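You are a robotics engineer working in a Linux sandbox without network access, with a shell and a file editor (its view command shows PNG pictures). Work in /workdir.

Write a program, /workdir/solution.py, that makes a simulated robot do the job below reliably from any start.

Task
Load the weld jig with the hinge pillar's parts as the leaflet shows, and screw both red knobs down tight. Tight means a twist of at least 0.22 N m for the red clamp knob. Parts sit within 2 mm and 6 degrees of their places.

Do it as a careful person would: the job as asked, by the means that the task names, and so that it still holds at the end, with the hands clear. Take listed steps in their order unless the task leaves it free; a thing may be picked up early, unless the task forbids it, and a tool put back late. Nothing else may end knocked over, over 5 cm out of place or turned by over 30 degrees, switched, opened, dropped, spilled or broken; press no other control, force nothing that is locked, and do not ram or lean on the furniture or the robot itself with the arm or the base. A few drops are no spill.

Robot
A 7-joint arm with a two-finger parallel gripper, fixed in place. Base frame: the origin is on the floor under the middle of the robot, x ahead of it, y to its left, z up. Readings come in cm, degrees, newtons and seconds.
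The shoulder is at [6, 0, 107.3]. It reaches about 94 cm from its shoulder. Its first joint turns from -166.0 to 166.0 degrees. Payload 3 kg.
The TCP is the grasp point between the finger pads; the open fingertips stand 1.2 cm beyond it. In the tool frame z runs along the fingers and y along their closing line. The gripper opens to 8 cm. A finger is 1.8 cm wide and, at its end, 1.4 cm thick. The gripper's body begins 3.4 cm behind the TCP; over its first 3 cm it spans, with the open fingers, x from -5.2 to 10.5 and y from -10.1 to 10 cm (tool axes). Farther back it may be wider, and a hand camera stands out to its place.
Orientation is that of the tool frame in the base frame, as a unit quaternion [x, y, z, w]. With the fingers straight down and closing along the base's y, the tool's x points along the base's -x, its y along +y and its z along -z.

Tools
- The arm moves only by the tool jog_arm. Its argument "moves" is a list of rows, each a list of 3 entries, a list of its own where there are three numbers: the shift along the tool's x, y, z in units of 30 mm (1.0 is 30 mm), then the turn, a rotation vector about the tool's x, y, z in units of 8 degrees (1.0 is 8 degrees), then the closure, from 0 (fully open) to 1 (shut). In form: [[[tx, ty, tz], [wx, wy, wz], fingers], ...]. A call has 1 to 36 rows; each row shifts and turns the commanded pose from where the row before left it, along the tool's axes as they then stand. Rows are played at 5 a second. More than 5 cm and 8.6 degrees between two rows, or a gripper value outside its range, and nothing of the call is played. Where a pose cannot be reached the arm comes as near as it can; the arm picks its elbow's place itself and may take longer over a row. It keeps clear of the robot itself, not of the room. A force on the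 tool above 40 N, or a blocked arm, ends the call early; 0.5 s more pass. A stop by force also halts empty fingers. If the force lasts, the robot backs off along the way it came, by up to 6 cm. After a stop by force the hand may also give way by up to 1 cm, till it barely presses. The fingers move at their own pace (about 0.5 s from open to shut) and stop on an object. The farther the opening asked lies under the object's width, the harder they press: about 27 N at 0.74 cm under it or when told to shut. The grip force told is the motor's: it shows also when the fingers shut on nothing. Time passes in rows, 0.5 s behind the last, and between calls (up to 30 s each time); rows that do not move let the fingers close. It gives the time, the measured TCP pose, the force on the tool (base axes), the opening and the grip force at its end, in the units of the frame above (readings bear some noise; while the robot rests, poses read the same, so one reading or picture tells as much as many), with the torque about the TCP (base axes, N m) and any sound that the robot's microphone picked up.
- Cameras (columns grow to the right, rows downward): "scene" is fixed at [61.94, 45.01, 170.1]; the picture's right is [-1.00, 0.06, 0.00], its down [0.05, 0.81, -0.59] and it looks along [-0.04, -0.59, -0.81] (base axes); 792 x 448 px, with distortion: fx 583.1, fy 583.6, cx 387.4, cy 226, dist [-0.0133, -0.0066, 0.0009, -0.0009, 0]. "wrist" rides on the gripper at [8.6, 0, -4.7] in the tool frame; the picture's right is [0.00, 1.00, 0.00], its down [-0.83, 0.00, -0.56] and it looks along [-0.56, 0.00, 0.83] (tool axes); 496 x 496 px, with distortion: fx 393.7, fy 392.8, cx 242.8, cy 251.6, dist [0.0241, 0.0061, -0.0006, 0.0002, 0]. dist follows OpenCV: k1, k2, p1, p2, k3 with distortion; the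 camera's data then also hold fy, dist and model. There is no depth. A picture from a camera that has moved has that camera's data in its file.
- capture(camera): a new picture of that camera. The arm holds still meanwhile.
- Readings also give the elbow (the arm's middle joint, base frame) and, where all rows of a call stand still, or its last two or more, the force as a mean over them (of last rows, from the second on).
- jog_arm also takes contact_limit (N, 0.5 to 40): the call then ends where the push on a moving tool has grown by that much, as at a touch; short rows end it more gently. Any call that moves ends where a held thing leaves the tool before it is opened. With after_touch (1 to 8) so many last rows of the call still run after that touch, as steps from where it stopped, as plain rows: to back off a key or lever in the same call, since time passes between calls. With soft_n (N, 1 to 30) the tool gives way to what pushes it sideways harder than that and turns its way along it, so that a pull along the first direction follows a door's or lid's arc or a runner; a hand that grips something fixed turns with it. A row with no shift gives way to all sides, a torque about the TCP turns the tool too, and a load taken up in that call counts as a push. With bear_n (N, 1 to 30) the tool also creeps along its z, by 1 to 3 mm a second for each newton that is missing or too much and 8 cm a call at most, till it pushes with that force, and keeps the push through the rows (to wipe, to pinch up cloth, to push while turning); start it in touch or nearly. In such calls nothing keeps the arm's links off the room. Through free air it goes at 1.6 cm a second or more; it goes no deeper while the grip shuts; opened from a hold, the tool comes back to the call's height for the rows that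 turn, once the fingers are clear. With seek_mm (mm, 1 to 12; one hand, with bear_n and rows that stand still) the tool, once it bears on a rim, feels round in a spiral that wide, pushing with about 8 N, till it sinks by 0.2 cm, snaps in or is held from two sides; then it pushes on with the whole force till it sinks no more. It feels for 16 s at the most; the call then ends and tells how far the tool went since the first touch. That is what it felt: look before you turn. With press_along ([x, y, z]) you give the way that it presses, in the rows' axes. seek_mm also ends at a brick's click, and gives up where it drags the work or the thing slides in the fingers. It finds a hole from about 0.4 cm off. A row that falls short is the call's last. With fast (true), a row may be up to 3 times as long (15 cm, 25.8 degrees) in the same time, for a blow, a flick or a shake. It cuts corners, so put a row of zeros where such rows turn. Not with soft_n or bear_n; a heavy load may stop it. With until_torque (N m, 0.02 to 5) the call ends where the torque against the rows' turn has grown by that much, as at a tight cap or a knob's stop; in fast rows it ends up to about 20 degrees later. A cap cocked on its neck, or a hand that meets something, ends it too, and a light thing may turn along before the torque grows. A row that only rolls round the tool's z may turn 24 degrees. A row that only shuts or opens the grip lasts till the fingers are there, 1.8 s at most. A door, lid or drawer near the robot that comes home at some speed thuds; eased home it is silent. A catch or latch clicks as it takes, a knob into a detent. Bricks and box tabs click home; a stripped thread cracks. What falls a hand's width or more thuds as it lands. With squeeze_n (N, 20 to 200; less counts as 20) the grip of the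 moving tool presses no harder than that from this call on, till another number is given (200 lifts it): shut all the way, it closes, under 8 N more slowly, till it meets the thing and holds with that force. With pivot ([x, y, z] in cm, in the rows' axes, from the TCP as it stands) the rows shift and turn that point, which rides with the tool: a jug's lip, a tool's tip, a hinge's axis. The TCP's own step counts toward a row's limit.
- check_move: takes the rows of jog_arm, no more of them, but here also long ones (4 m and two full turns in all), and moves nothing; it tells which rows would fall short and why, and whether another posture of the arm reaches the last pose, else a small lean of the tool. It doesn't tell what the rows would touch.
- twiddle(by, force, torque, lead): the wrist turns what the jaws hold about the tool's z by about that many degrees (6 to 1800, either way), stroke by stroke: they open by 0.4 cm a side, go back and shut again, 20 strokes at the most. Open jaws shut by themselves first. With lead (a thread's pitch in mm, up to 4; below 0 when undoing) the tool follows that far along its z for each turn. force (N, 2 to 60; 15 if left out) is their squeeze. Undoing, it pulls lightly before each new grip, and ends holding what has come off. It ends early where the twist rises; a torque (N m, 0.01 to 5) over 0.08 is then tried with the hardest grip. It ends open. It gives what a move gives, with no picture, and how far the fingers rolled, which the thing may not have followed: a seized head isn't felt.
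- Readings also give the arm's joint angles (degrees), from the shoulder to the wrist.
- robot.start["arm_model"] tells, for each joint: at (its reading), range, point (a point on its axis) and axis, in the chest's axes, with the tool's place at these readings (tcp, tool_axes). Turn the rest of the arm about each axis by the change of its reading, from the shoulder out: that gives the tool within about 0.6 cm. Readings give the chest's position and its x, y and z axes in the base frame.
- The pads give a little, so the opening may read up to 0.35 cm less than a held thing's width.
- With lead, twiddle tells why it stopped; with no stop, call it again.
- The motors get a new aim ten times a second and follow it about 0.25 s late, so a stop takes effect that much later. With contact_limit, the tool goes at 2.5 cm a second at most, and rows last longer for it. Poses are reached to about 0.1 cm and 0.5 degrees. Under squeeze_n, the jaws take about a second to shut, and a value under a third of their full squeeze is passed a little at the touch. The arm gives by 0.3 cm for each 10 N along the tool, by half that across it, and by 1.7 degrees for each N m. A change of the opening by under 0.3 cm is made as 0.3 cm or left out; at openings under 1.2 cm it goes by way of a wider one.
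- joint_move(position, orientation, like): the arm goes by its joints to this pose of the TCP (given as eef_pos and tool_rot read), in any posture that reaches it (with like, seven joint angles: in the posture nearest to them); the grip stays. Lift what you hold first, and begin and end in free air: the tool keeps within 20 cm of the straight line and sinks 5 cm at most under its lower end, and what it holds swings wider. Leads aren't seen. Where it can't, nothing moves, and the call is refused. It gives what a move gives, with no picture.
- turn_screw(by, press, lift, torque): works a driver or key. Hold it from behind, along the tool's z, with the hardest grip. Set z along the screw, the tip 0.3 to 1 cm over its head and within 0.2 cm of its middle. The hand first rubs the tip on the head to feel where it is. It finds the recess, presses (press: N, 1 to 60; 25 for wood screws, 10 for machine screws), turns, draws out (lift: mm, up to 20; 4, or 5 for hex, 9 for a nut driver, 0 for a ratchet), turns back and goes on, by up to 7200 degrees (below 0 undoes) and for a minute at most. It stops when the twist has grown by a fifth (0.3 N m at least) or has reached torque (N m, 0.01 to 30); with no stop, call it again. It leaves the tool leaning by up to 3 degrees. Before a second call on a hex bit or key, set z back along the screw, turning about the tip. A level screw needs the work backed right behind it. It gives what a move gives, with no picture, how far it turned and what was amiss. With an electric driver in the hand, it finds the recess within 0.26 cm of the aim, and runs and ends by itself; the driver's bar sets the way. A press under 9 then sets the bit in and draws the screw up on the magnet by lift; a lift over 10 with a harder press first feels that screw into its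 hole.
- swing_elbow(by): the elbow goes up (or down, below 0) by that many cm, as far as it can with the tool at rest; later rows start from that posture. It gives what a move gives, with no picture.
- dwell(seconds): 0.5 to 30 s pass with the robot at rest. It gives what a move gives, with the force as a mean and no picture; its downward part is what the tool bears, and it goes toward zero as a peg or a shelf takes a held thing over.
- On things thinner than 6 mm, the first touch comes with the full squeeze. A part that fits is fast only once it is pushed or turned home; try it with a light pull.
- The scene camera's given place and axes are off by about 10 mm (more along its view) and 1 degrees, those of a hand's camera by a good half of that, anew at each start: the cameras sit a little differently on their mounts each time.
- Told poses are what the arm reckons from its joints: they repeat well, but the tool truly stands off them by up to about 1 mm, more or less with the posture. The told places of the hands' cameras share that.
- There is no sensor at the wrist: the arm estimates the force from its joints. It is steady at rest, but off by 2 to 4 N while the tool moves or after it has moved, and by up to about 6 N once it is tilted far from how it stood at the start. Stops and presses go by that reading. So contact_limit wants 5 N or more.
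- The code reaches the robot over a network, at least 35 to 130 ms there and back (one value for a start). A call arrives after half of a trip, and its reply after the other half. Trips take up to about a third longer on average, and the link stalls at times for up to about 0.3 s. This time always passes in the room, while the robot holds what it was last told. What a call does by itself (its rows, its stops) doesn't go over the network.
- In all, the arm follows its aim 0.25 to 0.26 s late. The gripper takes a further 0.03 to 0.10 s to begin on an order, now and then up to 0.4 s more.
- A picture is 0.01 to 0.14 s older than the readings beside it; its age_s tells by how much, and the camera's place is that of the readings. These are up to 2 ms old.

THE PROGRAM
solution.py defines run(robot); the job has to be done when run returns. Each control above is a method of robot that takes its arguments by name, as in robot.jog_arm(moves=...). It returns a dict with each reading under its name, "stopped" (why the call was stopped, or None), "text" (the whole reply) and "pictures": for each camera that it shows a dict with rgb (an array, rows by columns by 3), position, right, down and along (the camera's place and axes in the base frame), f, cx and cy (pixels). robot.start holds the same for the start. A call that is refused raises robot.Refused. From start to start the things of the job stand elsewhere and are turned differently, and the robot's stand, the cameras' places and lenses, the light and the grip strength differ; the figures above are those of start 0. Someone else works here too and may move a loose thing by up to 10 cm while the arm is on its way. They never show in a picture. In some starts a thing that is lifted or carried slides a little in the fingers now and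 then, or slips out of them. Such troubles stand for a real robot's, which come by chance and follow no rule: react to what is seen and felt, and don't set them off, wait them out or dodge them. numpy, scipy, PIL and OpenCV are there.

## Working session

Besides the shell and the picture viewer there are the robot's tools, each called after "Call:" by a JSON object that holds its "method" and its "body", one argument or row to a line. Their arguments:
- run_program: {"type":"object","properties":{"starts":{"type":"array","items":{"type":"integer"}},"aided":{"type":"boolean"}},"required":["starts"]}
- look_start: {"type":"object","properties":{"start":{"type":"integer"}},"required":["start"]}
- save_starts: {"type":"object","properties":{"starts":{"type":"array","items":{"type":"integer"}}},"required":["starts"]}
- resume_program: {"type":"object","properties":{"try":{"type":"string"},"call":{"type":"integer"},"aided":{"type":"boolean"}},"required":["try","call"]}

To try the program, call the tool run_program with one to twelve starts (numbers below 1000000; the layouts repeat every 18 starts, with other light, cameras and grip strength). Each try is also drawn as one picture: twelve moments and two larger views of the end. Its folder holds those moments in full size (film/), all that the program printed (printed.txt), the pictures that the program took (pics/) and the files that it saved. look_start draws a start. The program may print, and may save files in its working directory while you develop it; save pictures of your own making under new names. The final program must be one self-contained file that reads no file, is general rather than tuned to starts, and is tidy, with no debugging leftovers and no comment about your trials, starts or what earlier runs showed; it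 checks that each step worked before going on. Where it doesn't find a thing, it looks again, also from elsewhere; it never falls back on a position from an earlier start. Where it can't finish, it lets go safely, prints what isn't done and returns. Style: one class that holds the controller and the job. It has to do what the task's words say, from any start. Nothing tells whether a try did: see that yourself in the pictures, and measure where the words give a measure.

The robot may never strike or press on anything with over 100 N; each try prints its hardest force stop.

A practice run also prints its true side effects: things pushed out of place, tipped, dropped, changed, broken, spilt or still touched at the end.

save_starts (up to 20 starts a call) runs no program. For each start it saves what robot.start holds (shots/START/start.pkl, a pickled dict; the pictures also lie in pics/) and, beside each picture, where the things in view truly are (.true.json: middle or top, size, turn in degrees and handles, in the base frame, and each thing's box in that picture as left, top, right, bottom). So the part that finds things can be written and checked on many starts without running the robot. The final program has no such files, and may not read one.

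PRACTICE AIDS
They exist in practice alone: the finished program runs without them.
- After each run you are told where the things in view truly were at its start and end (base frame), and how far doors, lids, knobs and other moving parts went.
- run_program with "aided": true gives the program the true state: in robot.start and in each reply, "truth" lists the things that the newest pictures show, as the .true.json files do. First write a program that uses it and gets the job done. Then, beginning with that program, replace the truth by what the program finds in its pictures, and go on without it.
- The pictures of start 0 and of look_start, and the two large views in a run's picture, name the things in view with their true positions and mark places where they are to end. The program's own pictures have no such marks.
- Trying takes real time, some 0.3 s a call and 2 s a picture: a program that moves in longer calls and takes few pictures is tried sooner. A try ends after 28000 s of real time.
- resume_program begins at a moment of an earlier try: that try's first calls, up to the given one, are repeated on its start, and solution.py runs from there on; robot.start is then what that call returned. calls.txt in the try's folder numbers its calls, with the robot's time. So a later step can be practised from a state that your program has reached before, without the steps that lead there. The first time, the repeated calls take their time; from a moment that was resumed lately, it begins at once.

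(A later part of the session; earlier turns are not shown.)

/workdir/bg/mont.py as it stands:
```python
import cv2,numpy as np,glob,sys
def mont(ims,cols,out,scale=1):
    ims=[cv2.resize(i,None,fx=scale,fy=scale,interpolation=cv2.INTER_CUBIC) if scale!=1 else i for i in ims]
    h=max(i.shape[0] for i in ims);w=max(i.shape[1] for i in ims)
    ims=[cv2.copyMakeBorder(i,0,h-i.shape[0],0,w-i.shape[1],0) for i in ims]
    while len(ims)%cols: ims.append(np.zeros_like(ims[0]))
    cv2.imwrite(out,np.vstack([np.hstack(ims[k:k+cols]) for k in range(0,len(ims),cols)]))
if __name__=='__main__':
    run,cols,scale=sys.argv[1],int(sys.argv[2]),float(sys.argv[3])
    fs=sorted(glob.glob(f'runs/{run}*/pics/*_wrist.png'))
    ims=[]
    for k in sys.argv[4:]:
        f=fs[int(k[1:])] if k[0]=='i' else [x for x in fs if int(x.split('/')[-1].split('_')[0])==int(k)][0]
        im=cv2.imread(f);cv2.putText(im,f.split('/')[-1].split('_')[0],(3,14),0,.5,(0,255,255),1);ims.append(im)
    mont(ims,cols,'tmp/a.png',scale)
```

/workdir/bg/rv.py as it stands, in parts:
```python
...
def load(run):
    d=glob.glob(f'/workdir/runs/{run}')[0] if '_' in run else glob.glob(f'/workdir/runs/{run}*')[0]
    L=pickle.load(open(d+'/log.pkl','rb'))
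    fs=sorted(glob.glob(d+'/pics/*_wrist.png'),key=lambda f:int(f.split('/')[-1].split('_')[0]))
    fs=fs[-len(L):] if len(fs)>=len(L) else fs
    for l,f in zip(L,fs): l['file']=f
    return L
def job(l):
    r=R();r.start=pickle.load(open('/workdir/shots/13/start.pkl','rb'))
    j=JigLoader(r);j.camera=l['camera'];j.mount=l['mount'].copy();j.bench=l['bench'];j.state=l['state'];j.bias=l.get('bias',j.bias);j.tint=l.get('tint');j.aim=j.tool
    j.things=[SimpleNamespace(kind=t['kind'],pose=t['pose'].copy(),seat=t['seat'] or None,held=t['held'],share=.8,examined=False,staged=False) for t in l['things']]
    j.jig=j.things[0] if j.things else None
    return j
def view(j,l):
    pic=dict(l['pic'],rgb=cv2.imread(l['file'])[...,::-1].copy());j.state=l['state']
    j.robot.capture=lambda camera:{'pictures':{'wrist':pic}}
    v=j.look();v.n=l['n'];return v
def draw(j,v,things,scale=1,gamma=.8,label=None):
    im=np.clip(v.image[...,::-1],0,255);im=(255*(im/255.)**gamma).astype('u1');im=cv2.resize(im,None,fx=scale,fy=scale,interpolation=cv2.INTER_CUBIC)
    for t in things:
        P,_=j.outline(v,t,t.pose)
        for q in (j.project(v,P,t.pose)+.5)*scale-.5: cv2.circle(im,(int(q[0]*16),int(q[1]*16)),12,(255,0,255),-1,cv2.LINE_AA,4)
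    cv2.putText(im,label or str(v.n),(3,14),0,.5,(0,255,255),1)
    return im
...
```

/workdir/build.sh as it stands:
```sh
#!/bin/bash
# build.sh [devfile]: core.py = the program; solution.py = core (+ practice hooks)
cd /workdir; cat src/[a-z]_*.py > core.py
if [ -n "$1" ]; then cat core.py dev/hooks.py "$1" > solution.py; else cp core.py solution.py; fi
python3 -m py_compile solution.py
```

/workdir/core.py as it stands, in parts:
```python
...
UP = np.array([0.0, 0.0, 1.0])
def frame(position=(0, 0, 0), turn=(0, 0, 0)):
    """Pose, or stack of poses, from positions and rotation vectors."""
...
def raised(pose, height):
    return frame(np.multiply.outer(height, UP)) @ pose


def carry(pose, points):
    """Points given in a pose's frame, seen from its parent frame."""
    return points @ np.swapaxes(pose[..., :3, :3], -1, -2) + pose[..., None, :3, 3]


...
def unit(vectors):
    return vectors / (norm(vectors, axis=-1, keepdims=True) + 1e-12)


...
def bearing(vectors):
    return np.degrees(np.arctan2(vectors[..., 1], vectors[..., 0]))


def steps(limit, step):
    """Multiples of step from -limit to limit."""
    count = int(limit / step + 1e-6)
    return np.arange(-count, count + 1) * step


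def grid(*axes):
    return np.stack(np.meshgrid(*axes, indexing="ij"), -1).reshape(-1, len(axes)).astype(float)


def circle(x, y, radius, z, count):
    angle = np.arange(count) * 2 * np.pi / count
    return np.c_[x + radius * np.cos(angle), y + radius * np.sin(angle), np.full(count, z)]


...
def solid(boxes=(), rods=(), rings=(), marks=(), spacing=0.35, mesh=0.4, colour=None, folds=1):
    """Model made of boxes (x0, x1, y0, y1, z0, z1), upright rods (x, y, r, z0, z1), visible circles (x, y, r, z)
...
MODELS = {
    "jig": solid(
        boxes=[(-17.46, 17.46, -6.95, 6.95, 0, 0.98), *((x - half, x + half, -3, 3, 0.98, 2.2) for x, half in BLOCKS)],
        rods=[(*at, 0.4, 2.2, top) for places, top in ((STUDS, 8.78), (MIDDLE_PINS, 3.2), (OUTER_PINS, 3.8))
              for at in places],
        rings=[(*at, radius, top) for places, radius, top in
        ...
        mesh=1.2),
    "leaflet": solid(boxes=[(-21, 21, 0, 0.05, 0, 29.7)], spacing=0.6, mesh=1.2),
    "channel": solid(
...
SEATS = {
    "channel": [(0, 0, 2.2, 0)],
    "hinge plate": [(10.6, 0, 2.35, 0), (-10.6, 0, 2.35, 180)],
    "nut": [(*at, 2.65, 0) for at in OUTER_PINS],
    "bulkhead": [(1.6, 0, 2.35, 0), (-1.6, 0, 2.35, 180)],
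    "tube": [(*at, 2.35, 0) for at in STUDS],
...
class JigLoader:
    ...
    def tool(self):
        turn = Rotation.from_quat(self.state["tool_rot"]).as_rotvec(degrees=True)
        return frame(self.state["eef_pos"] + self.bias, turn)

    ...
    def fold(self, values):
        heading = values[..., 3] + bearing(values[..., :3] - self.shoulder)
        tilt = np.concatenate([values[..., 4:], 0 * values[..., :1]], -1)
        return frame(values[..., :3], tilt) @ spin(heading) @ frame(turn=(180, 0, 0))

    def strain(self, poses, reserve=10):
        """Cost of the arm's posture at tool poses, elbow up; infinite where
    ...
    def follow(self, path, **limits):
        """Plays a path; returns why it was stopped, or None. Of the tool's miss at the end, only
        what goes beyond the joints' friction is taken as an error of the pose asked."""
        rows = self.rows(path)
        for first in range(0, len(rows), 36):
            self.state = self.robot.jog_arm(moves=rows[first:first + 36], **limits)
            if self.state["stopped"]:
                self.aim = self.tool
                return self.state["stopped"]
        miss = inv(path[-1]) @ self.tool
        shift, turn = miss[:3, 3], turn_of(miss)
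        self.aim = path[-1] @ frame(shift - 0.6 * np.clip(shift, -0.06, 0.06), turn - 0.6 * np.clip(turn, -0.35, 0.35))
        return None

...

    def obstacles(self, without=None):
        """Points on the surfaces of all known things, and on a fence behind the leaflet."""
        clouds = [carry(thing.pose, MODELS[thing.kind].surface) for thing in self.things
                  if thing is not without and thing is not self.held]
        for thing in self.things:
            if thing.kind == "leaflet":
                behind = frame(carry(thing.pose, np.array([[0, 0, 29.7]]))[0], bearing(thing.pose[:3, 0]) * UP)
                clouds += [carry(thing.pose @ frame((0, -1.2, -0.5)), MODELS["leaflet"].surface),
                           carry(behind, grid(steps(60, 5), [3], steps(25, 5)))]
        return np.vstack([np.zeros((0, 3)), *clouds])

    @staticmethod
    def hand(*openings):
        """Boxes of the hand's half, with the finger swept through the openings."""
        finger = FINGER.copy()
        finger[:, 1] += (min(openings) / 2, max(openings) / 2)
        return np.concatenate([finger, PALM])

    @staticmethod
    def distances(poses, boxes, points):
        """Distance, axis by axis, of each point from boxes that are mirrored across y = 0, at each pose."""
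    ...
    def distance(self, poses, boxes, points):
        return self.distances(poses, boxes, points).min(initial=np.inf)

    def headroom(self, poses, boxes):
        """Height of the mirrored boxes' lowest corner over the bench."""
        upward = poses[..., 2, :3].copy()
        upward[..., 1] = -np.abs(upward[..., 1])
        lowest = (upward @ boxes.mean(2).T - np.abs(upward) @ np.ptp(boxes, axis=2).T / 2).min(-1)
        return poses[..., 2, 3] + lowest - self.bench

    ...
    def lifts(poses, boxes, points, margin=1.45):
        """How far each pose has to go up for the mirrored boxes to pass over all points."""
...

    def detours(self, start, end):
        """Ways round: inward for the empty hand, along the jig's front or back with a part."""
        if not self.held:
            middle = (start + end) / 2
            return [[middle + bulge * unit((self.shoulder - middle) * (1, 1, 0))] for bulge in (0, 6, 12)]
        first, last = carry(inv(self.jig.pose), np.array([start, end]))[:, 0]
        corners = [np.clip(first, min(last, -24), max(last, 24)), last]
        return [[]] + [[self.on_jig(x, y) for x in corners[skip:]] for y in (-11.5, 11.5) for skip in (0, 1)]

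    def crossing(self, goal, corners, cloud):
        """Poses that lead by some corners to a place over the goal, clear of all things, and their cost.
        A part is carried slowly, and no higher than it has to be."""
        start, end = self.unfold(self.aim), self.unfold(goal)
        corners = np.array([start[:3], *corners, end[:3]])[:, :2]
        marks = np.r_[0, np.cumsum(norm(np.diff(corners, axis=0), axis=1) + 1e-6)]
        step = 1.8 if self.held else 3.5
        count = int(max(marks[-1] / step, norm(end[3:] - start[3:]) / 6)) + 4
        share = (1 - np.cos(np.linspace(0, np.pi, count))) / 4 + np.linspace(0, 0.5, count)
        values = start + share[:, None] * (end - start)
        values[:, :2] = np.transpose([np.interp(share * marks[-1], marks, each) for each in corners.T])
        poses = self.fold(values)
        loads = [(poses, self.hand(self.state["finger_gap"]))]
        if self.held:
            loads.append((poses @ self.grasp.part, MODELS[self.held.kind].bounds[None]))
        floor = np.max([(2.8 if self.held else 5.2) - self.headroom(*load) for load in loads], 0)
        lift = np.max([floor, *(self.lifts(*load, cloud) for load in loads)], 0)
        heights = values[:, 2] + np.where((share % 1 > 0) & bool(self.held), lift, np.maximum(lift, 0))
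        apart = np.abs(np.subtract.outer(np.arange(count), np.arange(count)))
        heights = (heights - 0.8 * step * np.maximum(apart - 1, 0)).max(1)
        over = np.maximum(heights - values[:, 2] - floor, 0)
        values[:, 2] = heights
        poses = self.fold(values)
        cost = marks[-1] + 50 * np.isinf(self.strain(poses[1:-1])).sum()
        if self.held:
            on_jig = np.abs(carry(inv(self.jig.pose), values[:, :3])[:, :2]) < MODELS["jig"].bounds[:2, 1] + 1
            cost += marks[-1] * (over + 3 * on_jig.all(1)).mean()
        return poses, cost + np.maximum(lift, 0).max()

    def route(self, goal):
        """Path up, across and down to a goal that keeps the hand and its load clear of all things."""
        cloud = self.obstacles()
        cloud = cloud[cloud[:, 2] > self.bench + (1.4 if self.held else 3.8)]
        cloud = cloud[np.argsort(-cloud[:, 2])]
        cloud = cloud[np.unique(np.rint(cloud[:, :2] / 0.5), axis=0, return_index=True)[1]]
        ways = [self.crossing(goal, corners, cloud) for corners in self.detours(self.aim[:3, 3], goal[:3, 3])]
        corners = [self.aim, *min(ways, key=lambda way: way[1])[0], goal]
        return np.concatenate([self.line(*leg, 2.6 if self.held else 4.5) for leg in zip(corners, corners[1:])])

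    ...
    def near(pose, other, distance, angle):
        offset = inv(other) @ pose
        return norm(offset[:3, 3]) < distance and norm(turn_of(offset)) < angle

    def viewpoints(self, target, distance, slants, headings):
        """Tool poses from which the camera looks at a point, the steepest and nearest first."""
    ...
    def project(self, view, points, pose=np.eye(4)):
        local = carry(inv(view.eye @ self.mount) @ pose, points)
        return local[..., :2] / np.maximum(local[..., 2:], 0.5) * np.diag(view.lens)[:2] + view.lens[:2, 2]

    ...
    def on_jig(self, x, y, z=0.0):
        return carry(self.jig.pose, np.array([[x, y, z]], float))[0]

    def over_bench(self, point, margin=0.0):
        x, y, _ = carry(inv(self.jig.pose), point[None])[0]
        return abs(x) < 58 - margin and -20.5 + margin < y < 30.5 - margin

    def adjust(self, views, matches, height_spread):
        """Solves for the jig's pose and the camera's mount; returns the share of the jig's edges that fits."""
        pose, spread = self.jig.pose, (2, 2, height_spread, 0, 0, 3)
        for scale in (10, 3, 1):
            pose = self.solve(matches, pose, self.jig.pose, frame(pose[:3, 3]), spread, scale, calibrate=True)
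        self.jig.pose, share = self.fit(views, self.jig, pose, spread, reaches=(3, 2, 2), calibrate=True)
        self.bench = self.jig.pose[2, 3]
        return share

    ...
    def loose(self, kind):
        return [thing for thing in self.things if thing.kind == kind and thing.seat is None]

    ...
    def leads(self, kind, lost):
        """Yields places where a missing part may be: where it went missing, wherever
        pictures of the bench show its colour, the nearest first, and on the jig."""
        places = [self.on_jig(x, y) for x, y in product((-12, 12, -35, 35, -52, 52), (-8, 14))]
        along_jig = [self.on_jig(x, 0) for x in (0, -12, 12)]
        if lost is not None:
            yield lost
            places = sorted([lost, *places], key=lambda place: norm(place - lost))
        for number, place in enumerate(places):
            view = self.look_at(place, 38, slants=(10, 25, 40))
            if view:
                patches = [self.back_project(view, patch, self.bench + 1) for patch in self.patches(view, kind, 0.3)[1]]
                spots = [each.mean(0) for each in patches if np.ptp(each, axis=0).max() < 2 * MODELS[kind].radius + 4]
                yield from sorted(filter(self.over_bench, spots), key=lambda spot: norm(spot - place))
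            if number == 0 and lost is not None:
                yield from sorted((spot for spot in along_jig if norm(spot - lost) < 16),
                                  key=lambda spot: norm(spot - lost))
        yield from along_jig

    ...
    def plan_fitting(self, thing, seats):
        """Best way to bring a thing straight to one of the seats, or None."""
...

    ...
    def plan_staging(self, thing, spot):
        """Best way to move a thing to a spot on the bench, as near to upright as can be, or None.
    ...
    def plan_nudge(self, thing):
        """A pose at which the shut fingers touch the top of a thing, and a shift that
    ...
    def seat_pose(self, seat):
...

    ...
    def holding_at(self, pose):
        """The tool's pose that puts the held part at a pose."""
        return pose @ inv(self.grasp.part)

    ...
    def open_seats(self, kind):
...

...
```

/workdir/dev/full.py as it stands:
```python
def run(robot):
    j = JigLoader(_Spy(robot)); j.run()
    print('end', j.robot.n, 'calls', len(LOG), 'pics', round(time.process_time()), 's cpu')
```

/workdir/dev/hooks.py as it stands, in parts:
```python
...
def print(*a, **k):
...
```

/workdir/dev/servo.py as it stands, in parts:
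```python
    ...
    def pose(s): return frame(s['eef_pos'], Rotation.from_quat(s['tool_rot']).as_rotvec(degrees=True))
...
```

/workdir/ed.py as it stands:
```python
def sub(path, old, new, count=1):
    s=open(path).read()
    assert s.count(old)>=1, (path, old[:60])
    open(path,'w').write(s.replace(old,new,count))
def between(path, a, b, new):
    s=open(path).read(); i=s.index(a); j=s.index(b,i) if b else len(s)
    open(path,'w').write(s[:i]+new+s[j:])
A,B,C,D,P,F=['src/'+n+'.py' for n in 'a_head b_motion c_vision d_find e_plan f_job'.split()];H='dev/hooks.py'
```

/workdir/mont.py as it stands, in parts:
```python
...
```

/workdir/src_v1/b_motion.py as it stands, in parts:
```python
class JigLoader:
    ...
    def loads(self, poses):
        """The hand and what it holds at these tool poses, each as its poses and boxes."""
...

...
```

View /workdir/tmp/a.png

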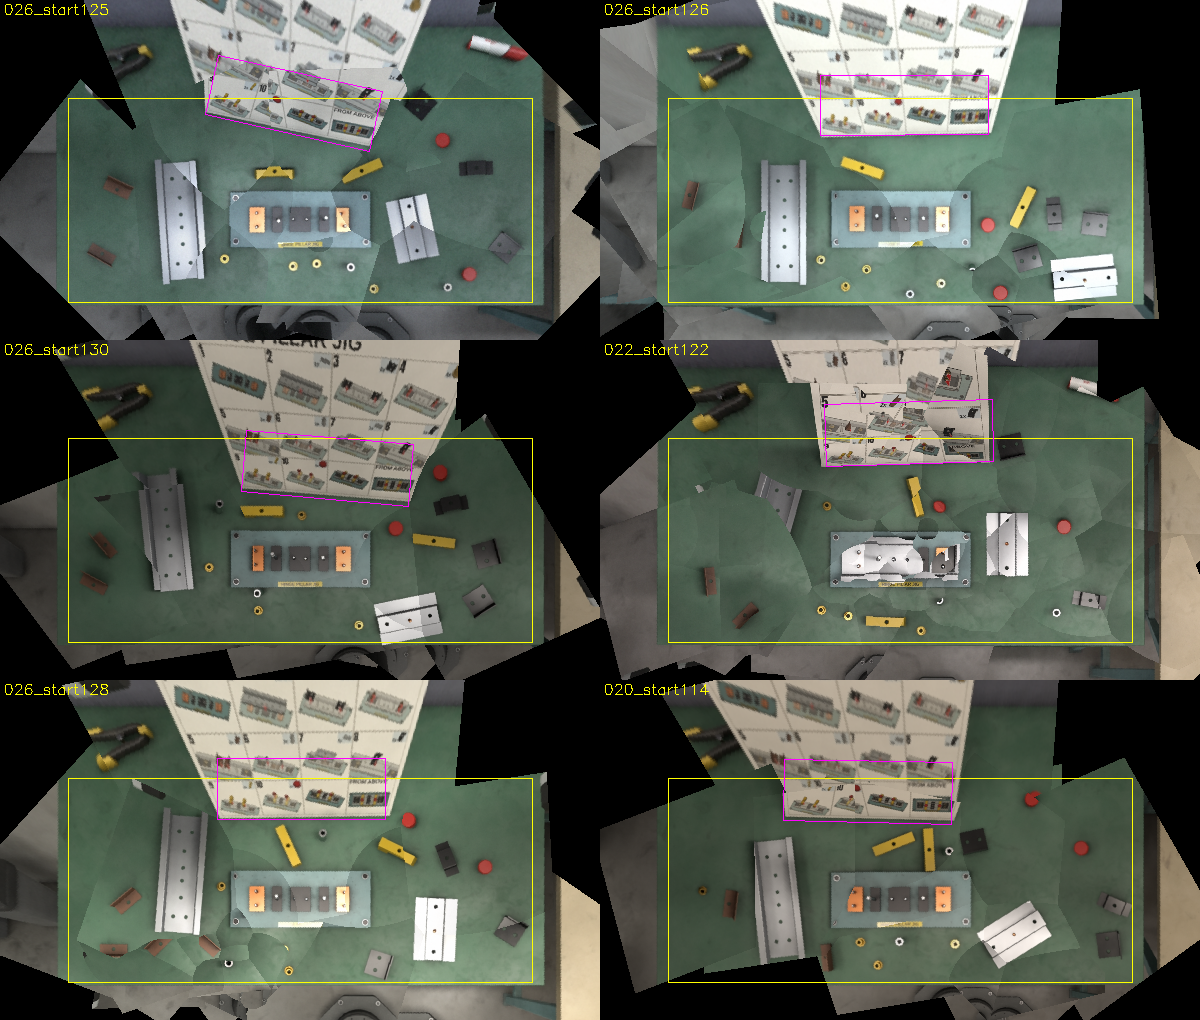

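```bash
cd /workdir; python3 - <<'EOF'
from rv import *
L=load('026_start125'); ims=[]
for l in L:
    if l['n'] in (35,37,39,41,43,46):
        j=job(l);v=view(j,l); im=draw(j,v,[],0.8,label=f"{l['n']} {l['tag'][1]}")
        for x in (61,66,71):
            for z in (0,10,20):
                P=carry(j.jig.pose,grid([x],np.arange(-20,48,2.),[z]))
                P=P[carry(inv(v.eye),P)[:,2]>1]
                if z==0 or x==66:
                  for q in j.project(v,P)*.8: cv2.circle(im,(int(q[0]),int(q[1])),1,[(0,0,255),(0,255,0),(255,0,0)][z//10],-1)
        ims.append(im)
mont(ims,3,'tmp/b.png')
a=cv2.imread('tmp/b.png'); b=cv2.imread('runs/026_start125/film/00_0s.png'); print(b.shape); b=cv2.resize(b,None,fx=a.shape[1]/b.shape[1]*.7,fy=a.shape[1]/b.shape[1]*.7)
cv2.imwrite('tmp/a.png',np.vstack([a,np.pad(b,((0,0),(0,a.shape[1]-b.shape[1]),(0,0)))]))
EOF
```

```text
(400, 640, 3)
```

View /workdir/tmp/a.png

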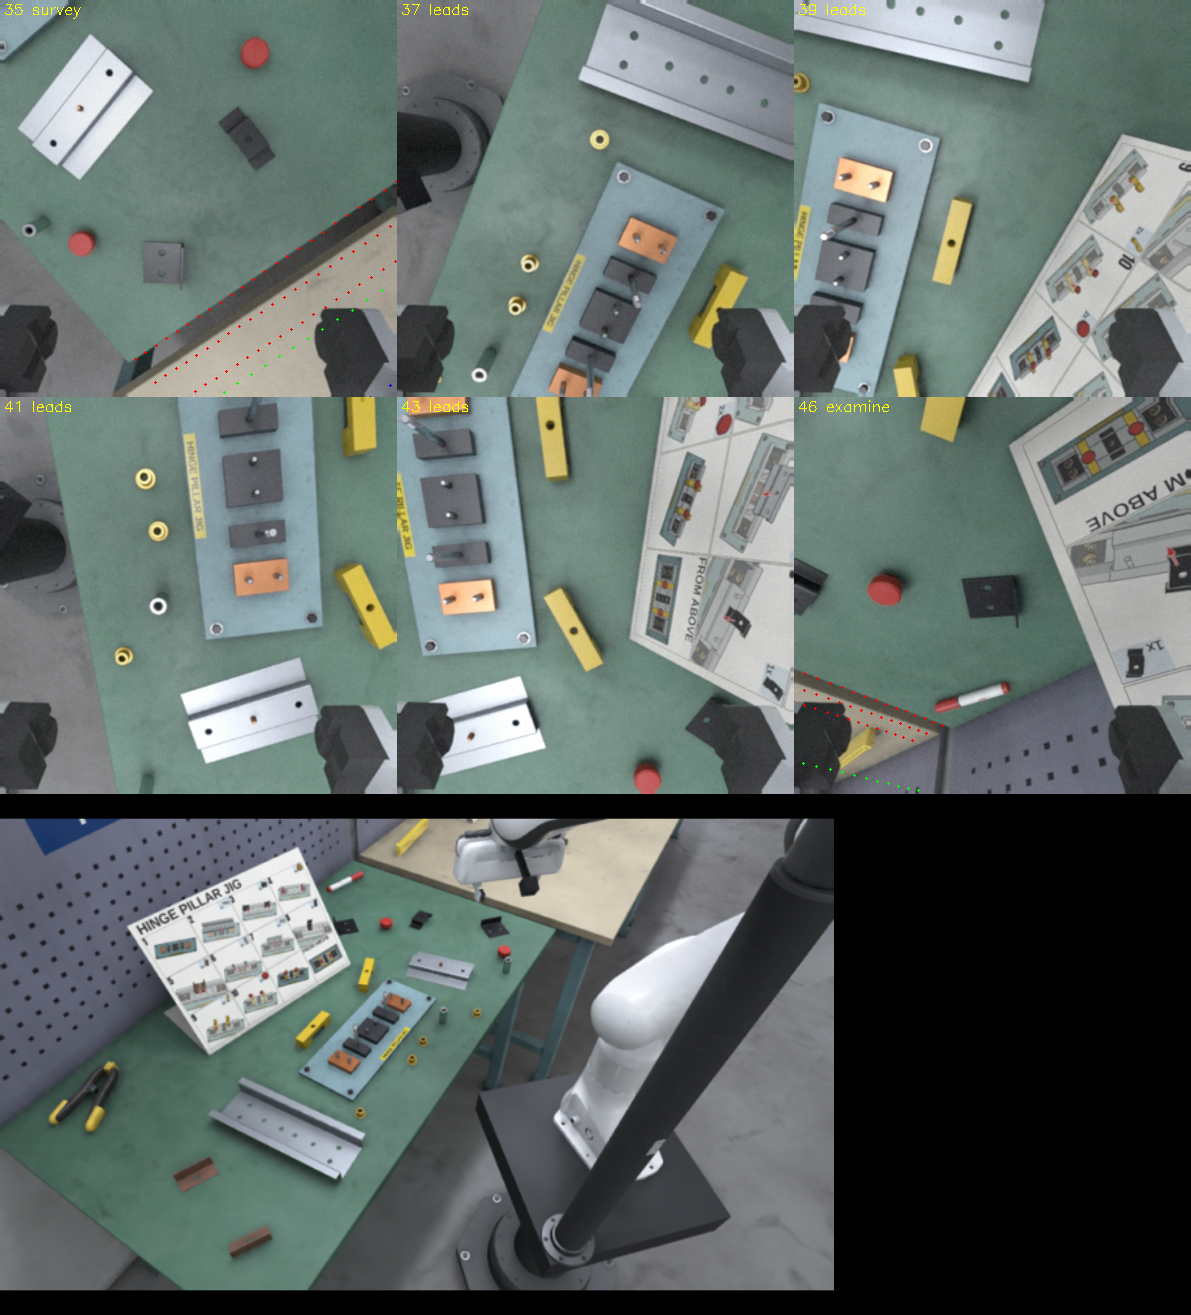

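```bash
cd /workdir; cp -r src src_v3; cat > /tmp/e4.py <<'EOF'
from ed import *
between(B, "    def obstacles(", "    @staticmethod\n    def hand(", '''    def surfaces(self, without=None):
        """Points on the jig and on the parts."""
        clouds = [carry(thing.pose, MODELS[thing.kind].surface) for thing in self.things
                  if thing is not without and thing is not self.held and thing.kind != "leaflet"]
        return np.vstack([np.zeros((0, 3)), *clouds])

    def backdrop(self):
        """Points on the tall things: the wall behind the bench, and the leaflet with the stand under it."""
        clouds = [carry(self.jig.pose, grid(steps(60, 4), [45], np.arange(0, 60, 4)))] if self.jig else []
        for leaflet in self.loose("leaflet"):
            sheet = carry(leaflet.pose, grid(steps(22.5, 1.5), [-1], np.arange(-0.5, 32, 1.5)))
            ends = carry(leaflet.pose, grid((-22, 22), [0], np.arange(0, 31, 2.5)))
            stand = (ends - np.arange(0, 28, 1.5)[:, None, None] * UP).reshape(-1, 3)
            clouds += [sheet, stand[stand[:, 2] > self.bench]]
        return np.vstack([np.zeros((0, 3)), *clouds])

    def obstacles(self, without=None):
        return np.vstack([self.surfaces(without), self.backdrop()])

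''')
between(B, "    def detours(", "    def crossing(", '''    def detours(self, start, end):
        """Ways round: inward for the empty hand, along the jig's front or back with a part, and round the leaflet."""
        middle = (start + end) / 2
        ways = [[middle + bulge * unit((self.shoulder - middle) * (1, 1, 0))] for bulge in (0, 6, 12)]
        if not self.jig:
            return ways
        ends = carry(inv(self.jig.pose), np.array([start, end]))
        if self.held:
            first, last = ends[:, 0]
            corners = [np.clip(first, min(last, -24), max(last, 24)), last]
            ways = [[]] + [[self.on_jig(x, y) for x in corners[skip:]] for y in (-11.5, 11.5) for skip in (0, 1)]
        return ways + [[self.on_jig(x + np.sign(x) * out * (y > 15), min(y, 5)) for x, y, _ in ends] for out in (0, 8)]

''')
sub(B, '''        """Poses that lead by some corners to a place over the goal, clear of all things, and their cost.
        A part is carried slowly, and no higher than it has to be."""''',
'''        """Poses that lead by some corners to a place over the goal, above a cloud of points, and their cost.
        A part is carried slowly, and no higher than it has to be."""''')
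sub(B, '''        loads = [(poses, self.hand(self.state["finger_gap"]))]
        if self.held:
            loads.append((poses @ self.grasp.part, MODELS[self.held.kind].bounds[None]))
        floor = np.max([(2.8 if self.held else 5.2) - self.headroom(*load) for load in loads], 0)
        lift = np.max([floor, *(self.lifts(*load, cloud) for load in loads)], 0)
''', '''        loads = [(np.eye(4), self.hand(self.state["finger_gap"]))]
        if self.held:
            loads.append((self.grasp.part, MODELS[self.held.kind].bounds[None]))
        floor = (2.8 if self.held else 5.2) - np.min([self.headroom(poses @ own, boxes) for own, boxes in loads], 0)
        lift = np.max([floor, *(self.lifts(poses @ own, boxes, cloud) for own, boxes in loads)], 0)
''')
sub(B, '''        cost = marks[-1] + 50 * np.isinf(self.strain(poses[1:-1])).sum()
''', '''        room = np.min([self.distances(poses @ own, boxes, self.backdrop()).min(1, initial=2) for own, boxes in loads], 0)
        cost = marks[-1] + 50 * np.isinf(self.strain(poses[1:-1])).sum() + 20 * np.sum((2 - room) ** 2)
''')
sub(B, '''        cloud = self.obstacles()
        cloud = cloud[cloud[:, 2] > self.bench + (1.4''', '''        cloud = self.surfaces()
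        cloud = cloud[cloud[:, 2] > self.bench + (1.4''')
sub(B, '''            if self.state["stopped"]:
                self.aim = self.tool
                return self.state["stopped"]
''', '''            if self.state["stopped"] or not self.near(self.tool, path[:first + 36][-1], 2, 8):
                self.aim = self.tool
                return self.state["stopped"] or "fell short"
''')
sub(D, "return abs(x) < 58 - margin and -20.5 + margin < y < 30.5 - margin", "return abs(x) < 60 - margin and -21 + margin < y < 45 - margin")
sub(D, "yield from sorted(filter(self.over_bench, spots), key=lambda spot: norm(spot - place))",
 "spots = [spot for spot in spots if self.over_bench(spot) and norm((spot - self.shoulder)[:2]) < 96]\n                yield from sorted(spots, key=lambda spot: norm(spot - place))")
sub(A, '''"leaflet": solid(boxes=[(-21, 21, 0, 0.05, 0, 29.7)], spacing=0.6, mesh=1.2),''', '''"leaflet": solid(boxes=[(-21, 21, 0, 0.05, 0, 29.7)], spacing=0.6),''')
EOF
PYTHONPATH=. python3 /tmp/e4.py; ./build.sh dev/full.py; awk 'length>120 {print FILENAME": "FNR}' src/*.py; cat t_route.py | head -30; cat t_plan.py
```

```text
src/b_motion.py: 215
from rv import *
import time
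L=load('015_start7');ls=[l for l in L if l['tag'][0]=='pick']
ims=[]
for l in ls[:12]:
    j=job(l);f=l['fits'][0];kind=f['kind']
    for t in j.things:
        if t.seat: t.seat=min(SEATS[t.kind],key=lambda s:norm(j.seat_pose(s)[:3,3]-t.pose[:3,3]))
    th=min(j.loose(kind),key=lambda t:norm(t.pose[:3,3]-f['pose'][:3,3]))
    p=j.plan_fitting(th,j.open_seats(kind))
    if not p: continue
    j.held,j.grasp=th,p;j.aim=raised(p.start@p.tool,3);j.state=dict(j.state,finger_gap=p.width)
    t=time.time();path=j.route(j.holding_at(raised(p.end,max(ENTRY[kind]+1,j.bench+6.2-p.end[2,3]))));dt=time.time()-t
    P=(inv(j.jig.pose)@path@p.part)[:,:3,3]
    print(kind,len(path),f'{dt:.1f}s',np.isinf(j.strain(path)).sum(),' '.join(f'{z:.1f}' for z in P[::2,2]))
    im=np.full((240,560,3),255,'u1');px=lambda q:(int(280+q[0]*4.5),int(140-q[1]*4.5))
    for q in carry(inv(j.jig.pose),j.obstacles()): cv2.circle(im,px(q),1,(150,150,150),-1)
    for q in P: cv2.circle(im,px(q),2,(255-int(q[2]*20),0,int(q[2]*25)),-1)
    cv2.putText(im,kind,(3,14),0,.5,(0,0,0),1);ims.append(im)
mont(ims,3,'tmp/a.png')
"""random far placements: is there a plan?"""
from rv import *
from t_stage import show
import time
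seed=int(sys.argv[1]);rng=np.random.default_rng(seed);count=int(sys.argv[2]);r0,r1=map(float,sys.argv[3:5])
runs=[r.split('/')[-1] for r in sorted(glob.glob('runs/019_*'))]
Ls={r:[l for l in load(r) if l['tag'][0]=='pick'][0] for r in runs}
kinds=sys.argv[5:] or list(SEATS)
done=0
while done<count:
    run=runs[rng.integers(len(runs))];j=job(Ls[run]);kind=kinds[rng.integers(len(kinds))];m=MODELS[kind]
    order=list(SEATS);k=order.index(kind)
    keep=[t for t in j.things if t.kind not in SEATS or order.index(t.kind)>=k]
    mine=[t for t in keep if t.kind==kind];keep=[t for t in keep if t is not mine[0]]
    for e in order[:k]:
        for s in SEATS[e]: keep.append(SimpleNamespace(kind=e,pose=j.seat_pose(s),seat=s))
    j.things=keep
    for _ in range(3000):
        c=j.on_jig(rng.uniform(-56,56),rng.uniform(-19,22))
        r=norm((c-j.shoulder)[:2])
        if not r0<r<r1: continue
        p=frame(c,rng.uniform(0,360)*UP)@frame(-m.middle*(1,1,0))
        hull=carry(p,m.hull)
        if not all(j.over_bench(h,1) for h in hull[::3]): continue
        cl=j.obstacles();cl=cl[cl[:,2]<j.bench+9]
        if j.distance(p,m.bounds[None]+[[0,0],[0,0],[-1,9]],cl)>2.5: break
    else: continue
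    done+=1
    th=SimpleNamespace(kind=kind,pose=p,seat=None,staged=False);j.things.append(th);t=time.time()
    pl=j.plan_fitting(th,j.open_seats(kind));how='fit'
    if not pl or pl.cost>7:
        spots=carry(j.jig.pose,grid(steps(44,2),steps(12,2)+2,[0]));spots=spots[np.abs(norm((spots-j.shoulder)[:,:2],axis=1)-56)<14]
        spot=spots[norm(spots[:,None,:2]-j.obstacles()[::5,:2],axis=2).min(1).argmax()]
        first=pl;pl=j.plan_staging(th,spot);how='stage'+(f'(fit {first.cost:.1f})' if first else '')
        if not pl: how+=' nudge '+('NONE' if not j.plan_nudge(th) else 'ok')
    J=carry(inv(j.jig.pose),c[None])[0]
    print(run[-3:],kind,f"r{r:.1f} a{(bearing(p[:3,0])-bearing(c-j.shoulder)+90)%180-90:.0f} J{J[:2].round()}",how,show(j,pl,th).split(' end')[0],f'{time.time()-t:.1f}s',flush=True)
```

```bash
cd /workdir; python3 - <<'EOF'
from ed import *
sub(B, '''        room = np.min([self.distances(poses @ own, boxes, self.backdrop()).min(1, initial=2) for own, boxes in loads], 0)
''', '''        tall = self.backdrop()
        room = np.min([self.distances(poses @ own, boxes, tall).min(1, initial=2) for own, boxes in loads], 0)
''')
EOF
./build.sh dev/full.py
cat > t_leaf.py <<'EOF'
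"""placements near the leaflet: plan and routes"""
from rv import *
import time
seed=int(sys.argv[1]);rng=np.random.default_rng(seed);count=int(sys.argv[2])
runs=[r.split('/')[-1] for r in sorted(glob.glob('runs/026_*')+glob.glob('runs/022_*'))]
Ls={r:[l for l in load(r) if l['tag'][0]=='pick'][0] for r in runs}
kinds=list(SEATS)[1:];done=0
def rep(j,goal):
    t=time.time();path=j.route(goal);tall=j.backdrop()
    d=j.distance(path,j.hand(j.state['finger_gap']),tall)
    if j.held: d=min(d,j.distance(path@j.grasp.part,MODELS[j.held.kind].bounds[None],tall))
    return f"[d {d:.1f} n {len(path)} inf {np.isinf(j.strain(path,0)).sum()} z {path[:,2,3].max()-j.bench:.0f} {time.time()-t:.1f}s]"+('!!' if d<0.1 else '')
while done<count:
    run=runs[rng.integers(len(runs))];j=job(Ls[run]);kind=kinds[rng.integers(len(kinds))];m=MODELS[kind]
    order=list(SEATS);k=order.index(kind)
    keep=[t for t in j.things if t.kind not in SEATS or order.index(t.kind)>=k]
    mine=[t for t in keep if t.kind==kind]
    if not mine: continue
    keep=[t for t in keep if t is not mine[0]]
    for e in order[:k]:
        for s in SEATS[e]: keep.append(SimpleNamespace(kind=e,pose=j.seat_pose(s),seat=s))
    j.things=keep; leaf=j.loose('leaflet')[0]
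    for _ in range(3000):
        c=j.on_jig(rng.uniform(-40,45),rng.uniform(10,34));r=norm((c-j.shoulder)[:2])
        if r>86: continue
        p=frame(c,rng.uniform(0,360)*UP)@frame(-m.middle*(1,1,0))
        o=carry(inv(frame(leaf.pose[:3,3],bearing(leaf.pose[:3,0])*UP)),c[None])[0]
        if abs(o[0])<22 and o[1]>0: continue
        cl=j.obstacles();cl=cl[cl[:,2]<j.bench+9]
        if j.distance(p,m.bounds[None]+[[0,0],[0,0],[-1,9]],cl)>1.5 and j.distance(p,m.bounds[None],j.backdrop())<5: break
    else: continue
    done+=1
    th=SimpleNamespace(kind=kind,pose=p,seat=None,staged=False);j.things.append(th);t=time.time()
    pl=j.plan_fitting(th,j.open_seats(kind));how='fit'
    if not pl or pl.cost>7:
        spots=carry(j.jig.pose,grid(steps(44,2),steps(12,2)+2,[0]));spots=spots[np.abs(norm((spots-j.shoulder)[:,:2],axis=1)-56)<14]
        spot=spots[norm(spots[:,None,:2]-j.obstacles()[::5,:2],axis=2).min(1).argmax()]
        pl=j.plan_staging(th,spot);how='stage'
        if not pl: how+=' nudge '+('NONE' if not j.plan_nudge(th) else 'ok')
    out=''
    if pl:
        j.aim=j.fold(np.r_[j.on_jig(rng.uniform(-12,12),0,12),180,0,0]);j.state=dict(j.state,finger_gap=pl.take)
        out=f"cost {pl.cost:.1f} "+rep(j,raised(pl.start@pl.tool@frame((0,0,-4)),4))
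        j.held,j.grasp=th,pl;j.aim=raised(pl.start@pl.tool,3);j.state=dict(j.state,finger_gap=pl.width)
        out+=rep(j,j.holding_at(raised(pl.end,4)))
    j.held=None
    nv=[len(j.viewpoints(c+2*UP,19+1.8*m.radius,s,h)) for s,h in (((0, 15, 30), (180, 150, 210, 340)), ((30, 40, 20), range(90, 151, 15)),((30, 40, 20), range(210, 301, 15)))]
    print(run[-3:],kind,f"r{r:.0f} L{o[:2].round()}",how,out,nv,flush=True)
EOF
timeout 550 python3 t_leaf.py 1 36
```

```text
124 closing plate r85 L[-33.  -3.] stage nudge ok  [4, 4, 4]
123 hinge plate r80 L[28. -3.] fit cost 2.0 [d 3.1 n 17 inf 0 z 12 0.0s][d 1.5 n 35 inf 0 z 9 0.2s] [5, 7, 10]
125 bridge r84 L[-28.  -3.] fit cost 2.4 [d 3.4 n 40 inf 0 z 12 0.1s][d 2.5 n 42 inf 0 z 13 0.2s] [3, 3, 2]
125 saddle r78 L[-25.  -8.] fit cost 1.7 [d 3.1 n 24 inf 0 z 12 0.1s][d 2.4 n 29 inf 0 z 11 0.2s] [5, 13, 17]
125 tube r70 L[-9. -6.] fit cost 0.7 [d 4.3 n 13 inf 0 z 12 0.0s][d 2.3 n 16 inf 0 z 14 0.1s] [9, 15, 18]
130 bridge r78 L[31. 14.] fit cost 1.3 [d 1.1 n 27 inf 0 z 12 0.1s][d 1.1 n 39 inf 0 z 13 0.2s] [1, 0, 15]
120 tube r69 L[-16.  -8.] fit cost 0.7 [d 5.7 n 14 inf 0 z 12 0.0s][d 3.4 n 21 inf 0 z 14 0.1s] [9, 15, 20]
131 bulkhead r79 L[31.  1.] stage cost 2.3 [d 1.3 n 23 inf 0 z 12 0.1s][d 0.5 n 58 inf 0 z 8 0.3s] [5, 7, 15]
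124 tube r71 L[28. -2.] fit cost 0.8 [d 3.6 n 14 inf 0 z 12 0.0s][d 2.1 n 20 inf 0 z 14 0.2s] [7, 11, 21]
123 tube r79 L[27. -4.] fit cost 1.2 [d 4.1 n 14 inf 0 z 12 0.0s][d 2.2 n 27 inf 0 z 14 0.2s] [6, 10, 16]
123 hinge plate r75 L[-32.  -3.] fit cost 2.7 [d 3.8 n 14 inf 0 z 12 0.0s][d 2.6 n 17 inf 0 z 9 0.1s] [6, 15, 17]
127 bridge r68 L[-16.  -9.] fit cost 0.7 [d 5.7 n 12 inf 0 z 12 0.0s][d 2.3 n 16 inf 0 z 13 0.1s] [9, 14, 21]
128 saddle r68 L[12. -7.] fit cost 1.1 [d 5.2 n 10 inf 0 z 12 0.0s][d 3.8 n 20 inf 0 z 11 0.1s] [9, 14, 21]
131 hinge plate r83 L[-29.  -4.] stage cost 4.8 [d 3.0 n 31 inf 0 z 12 0.1s][d 1.8 n 22 inf 0 z 7 0.2s] [5, 4, 4]
124 closing plate r81 L[-32.  -7.] fit cost 2.5 [d 8.8 n 17 inf 0 z 12 0.1s][d 1.7 n 33 inf 0 z 12 0.4s] [5, 7, 7]
123 bulkhead r70 L[-25.  -6.] fit cost 3.2 [d 4.5 n 9 inf 0 z 12 0.1s][d 1.7 n 25 inf 0 z 12 0.2s] [9, 15, 20]
122 bulkhead r74 L[ 14. -11.] fit cost 2.1 [d 8.6 n 10 inf 0 z 12 0.0s][d 4.4 n 23 inf 0 z 12 0.1s] [6, 15, 21]
120 saddle r65 L[-0. -8.] fit cost 1.2 [d 4.2 n 11 inf 0 z 12 0.0s][d 2.5 n 24 inf 0 z 12 0.1s] [9, 14, 21]
125 nut r68 L[-2. -5.] fit cost 1.5 [d 2.7 n 9 inf 0 z 12 0.0s][d 1.1 n 13 inf 0 z 9 0.1s] [7, 15, 16]
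131 saddle r75 L[29. -3.] fit cost 1.8 [d 3.0 n 13 inf 0 z 12 0.0s][d 1.6 n 27 inf 0 z 11 0.2s] [6, 14, 20]
130 bulkhead r79 L[-29.   3.] stage cost 2.9 [d 1.9 n 17 inf 0 z 12 0.1s][d 1.1 n 25 inf 0 z 6 0.2s] [4, 11, 2]
131 closing plate r83 L[-32.  -6.] stage cost 5.0 [d 5.3 n 35 inf 0 z 12 0.1s][d 1.1 n 60 inf 0 z 12 0.3s] [4, 5, 5]
123 tube r68 L[-2. -6.] fit cost 0.6 [d 5.2 n 9 inf 0 z 12 0.0s][d 3.2 n 16 inf 0 z 14 0.1s] [9, 15, 21]
128 hinge plate r79 L[-26.  -8.] fit cost 2.1 [d 5.7 n 38 inf 0 z 12 0.1s][d 3.6 n 34 inf 0 z 10 0.2s] [5, 11, 14]
130 tube r86 L[-27.  12.] stage nudge NONE  [0, 0, 0]
123 bridge r68 L[-6. -6.] stage cost 2.3 [d 2.7 n 17 inf 0 z 12 0.1s][d 1.1 n 31 inf 0 z 10 0.2s] [8, 14, 21]
127 bulkhead r81 L[-28.   0.] fit cost 4.9 [d 2.4 n 18 inf 0 z 12 0.0s][d 1.4 n 44 inf 0 z 12 0.2s] [5, 8, 6]
120 closing plate r84 L[-32.  -1.] fit cost 5.2 [d 5.2 n 31 inf 0 z 12 0.1s][d 1.9 n 38 inf 0 z 12 0.4s] [4, 5, 5]
121 nut r68 L[18. -7.] fit cost 1.6 [d 4.5 n 10 inf 0 z 12 0.0s][d 3.1 n 15 inf 0 z 9 0.2s] [9, 15, 21]
128 bulkhead r81 L[30.  5.] fit cost 2.2 [d 3.5 n 16 inf 0 z 12 0.1s][d 2.0 n 44 inf 0 z 12 0.2s] [3, 1, 7]
121 nut r67 L[16. -7.] fit cost 1.6 [d 4.8 n 12 inf 0 z 12 0.0s][d 3.1 n 15 inf 0 z 9 0.1s] [9, 15, 21]
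123 bridge r79 L[-30.   3.] fit cost 1.4 [d 3.0 n 14 inf 0 z 12 0.0s][d 2.4 n 26 inf 0 z 13 0.1s] [5, 10, 6]
125 closing plate r77 L[-27. -11.] fit cost 1.5 [d 4.7 n 27 inf 0 z 12 0.0s][d 1.6 n 29 inf 0 z 12 0.2s] [5, 14, 17]
127 bulkhead r70 L[-20.  -8.] fit cost 1.5 [d 2.6 n 14 inf 0 z 12 0.0s][d 1.2 n 23 inf 0 z 11 0.2s] [9, 15, 20]
120 bridge r80 L[-28.  -3.] fit cost 1.7 [d 5.4 n 14 inf 0 z 12 0.0s][d 4.1 n 27 inf 0 z 13 0.1s] [5, 8, 9]
121 bulkhead r68 L[25. -8.] fit cost 1.6 [d 5.0 n 25 inf 0 z 12 0.0s][d 2.8 n 24 inf 0 z 11 0.1s] [9, 15, 21]
```

```bash
cd /workdir; python3 - <<'EOF'
from ed import *
between(D, "    def over_bench(", "    def adjust(", '''    def in_work_area(self, point, margin=0.0):
        """Whether a point lies over the bench, and not far beyond the arm's reach."""
        x, y, _ = carry(inv(self.jig.pose), point[None])[0]
        return abs(x) < 60 - margin and -21 + margin < y < 45 - margin and norm((point - self.shoulder)[:2]) < 96

''')
sub(D, "                spots = [spot for spot in spots if self.over_bench(spot) and norm((spot - self.shoulder)[:2]) < 96]\n                yield from sorted(spots, key", "                yield from sorted(filter(self.in_work_area, spots), key")
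sub(D, "self.over_bench(", "self.in_work_area(")
sub(P, "self.over_bench(", "self.in_work_area(")
EOF
sed -i 's/over_bench/in_work_area/' t_plan.py; grep -n over_bench src/* dev/*; ./build.sh dev/full.py; awk 'length>120 {print FILENAME": "FNR}' src/*.py
```

```text
(no output)
```

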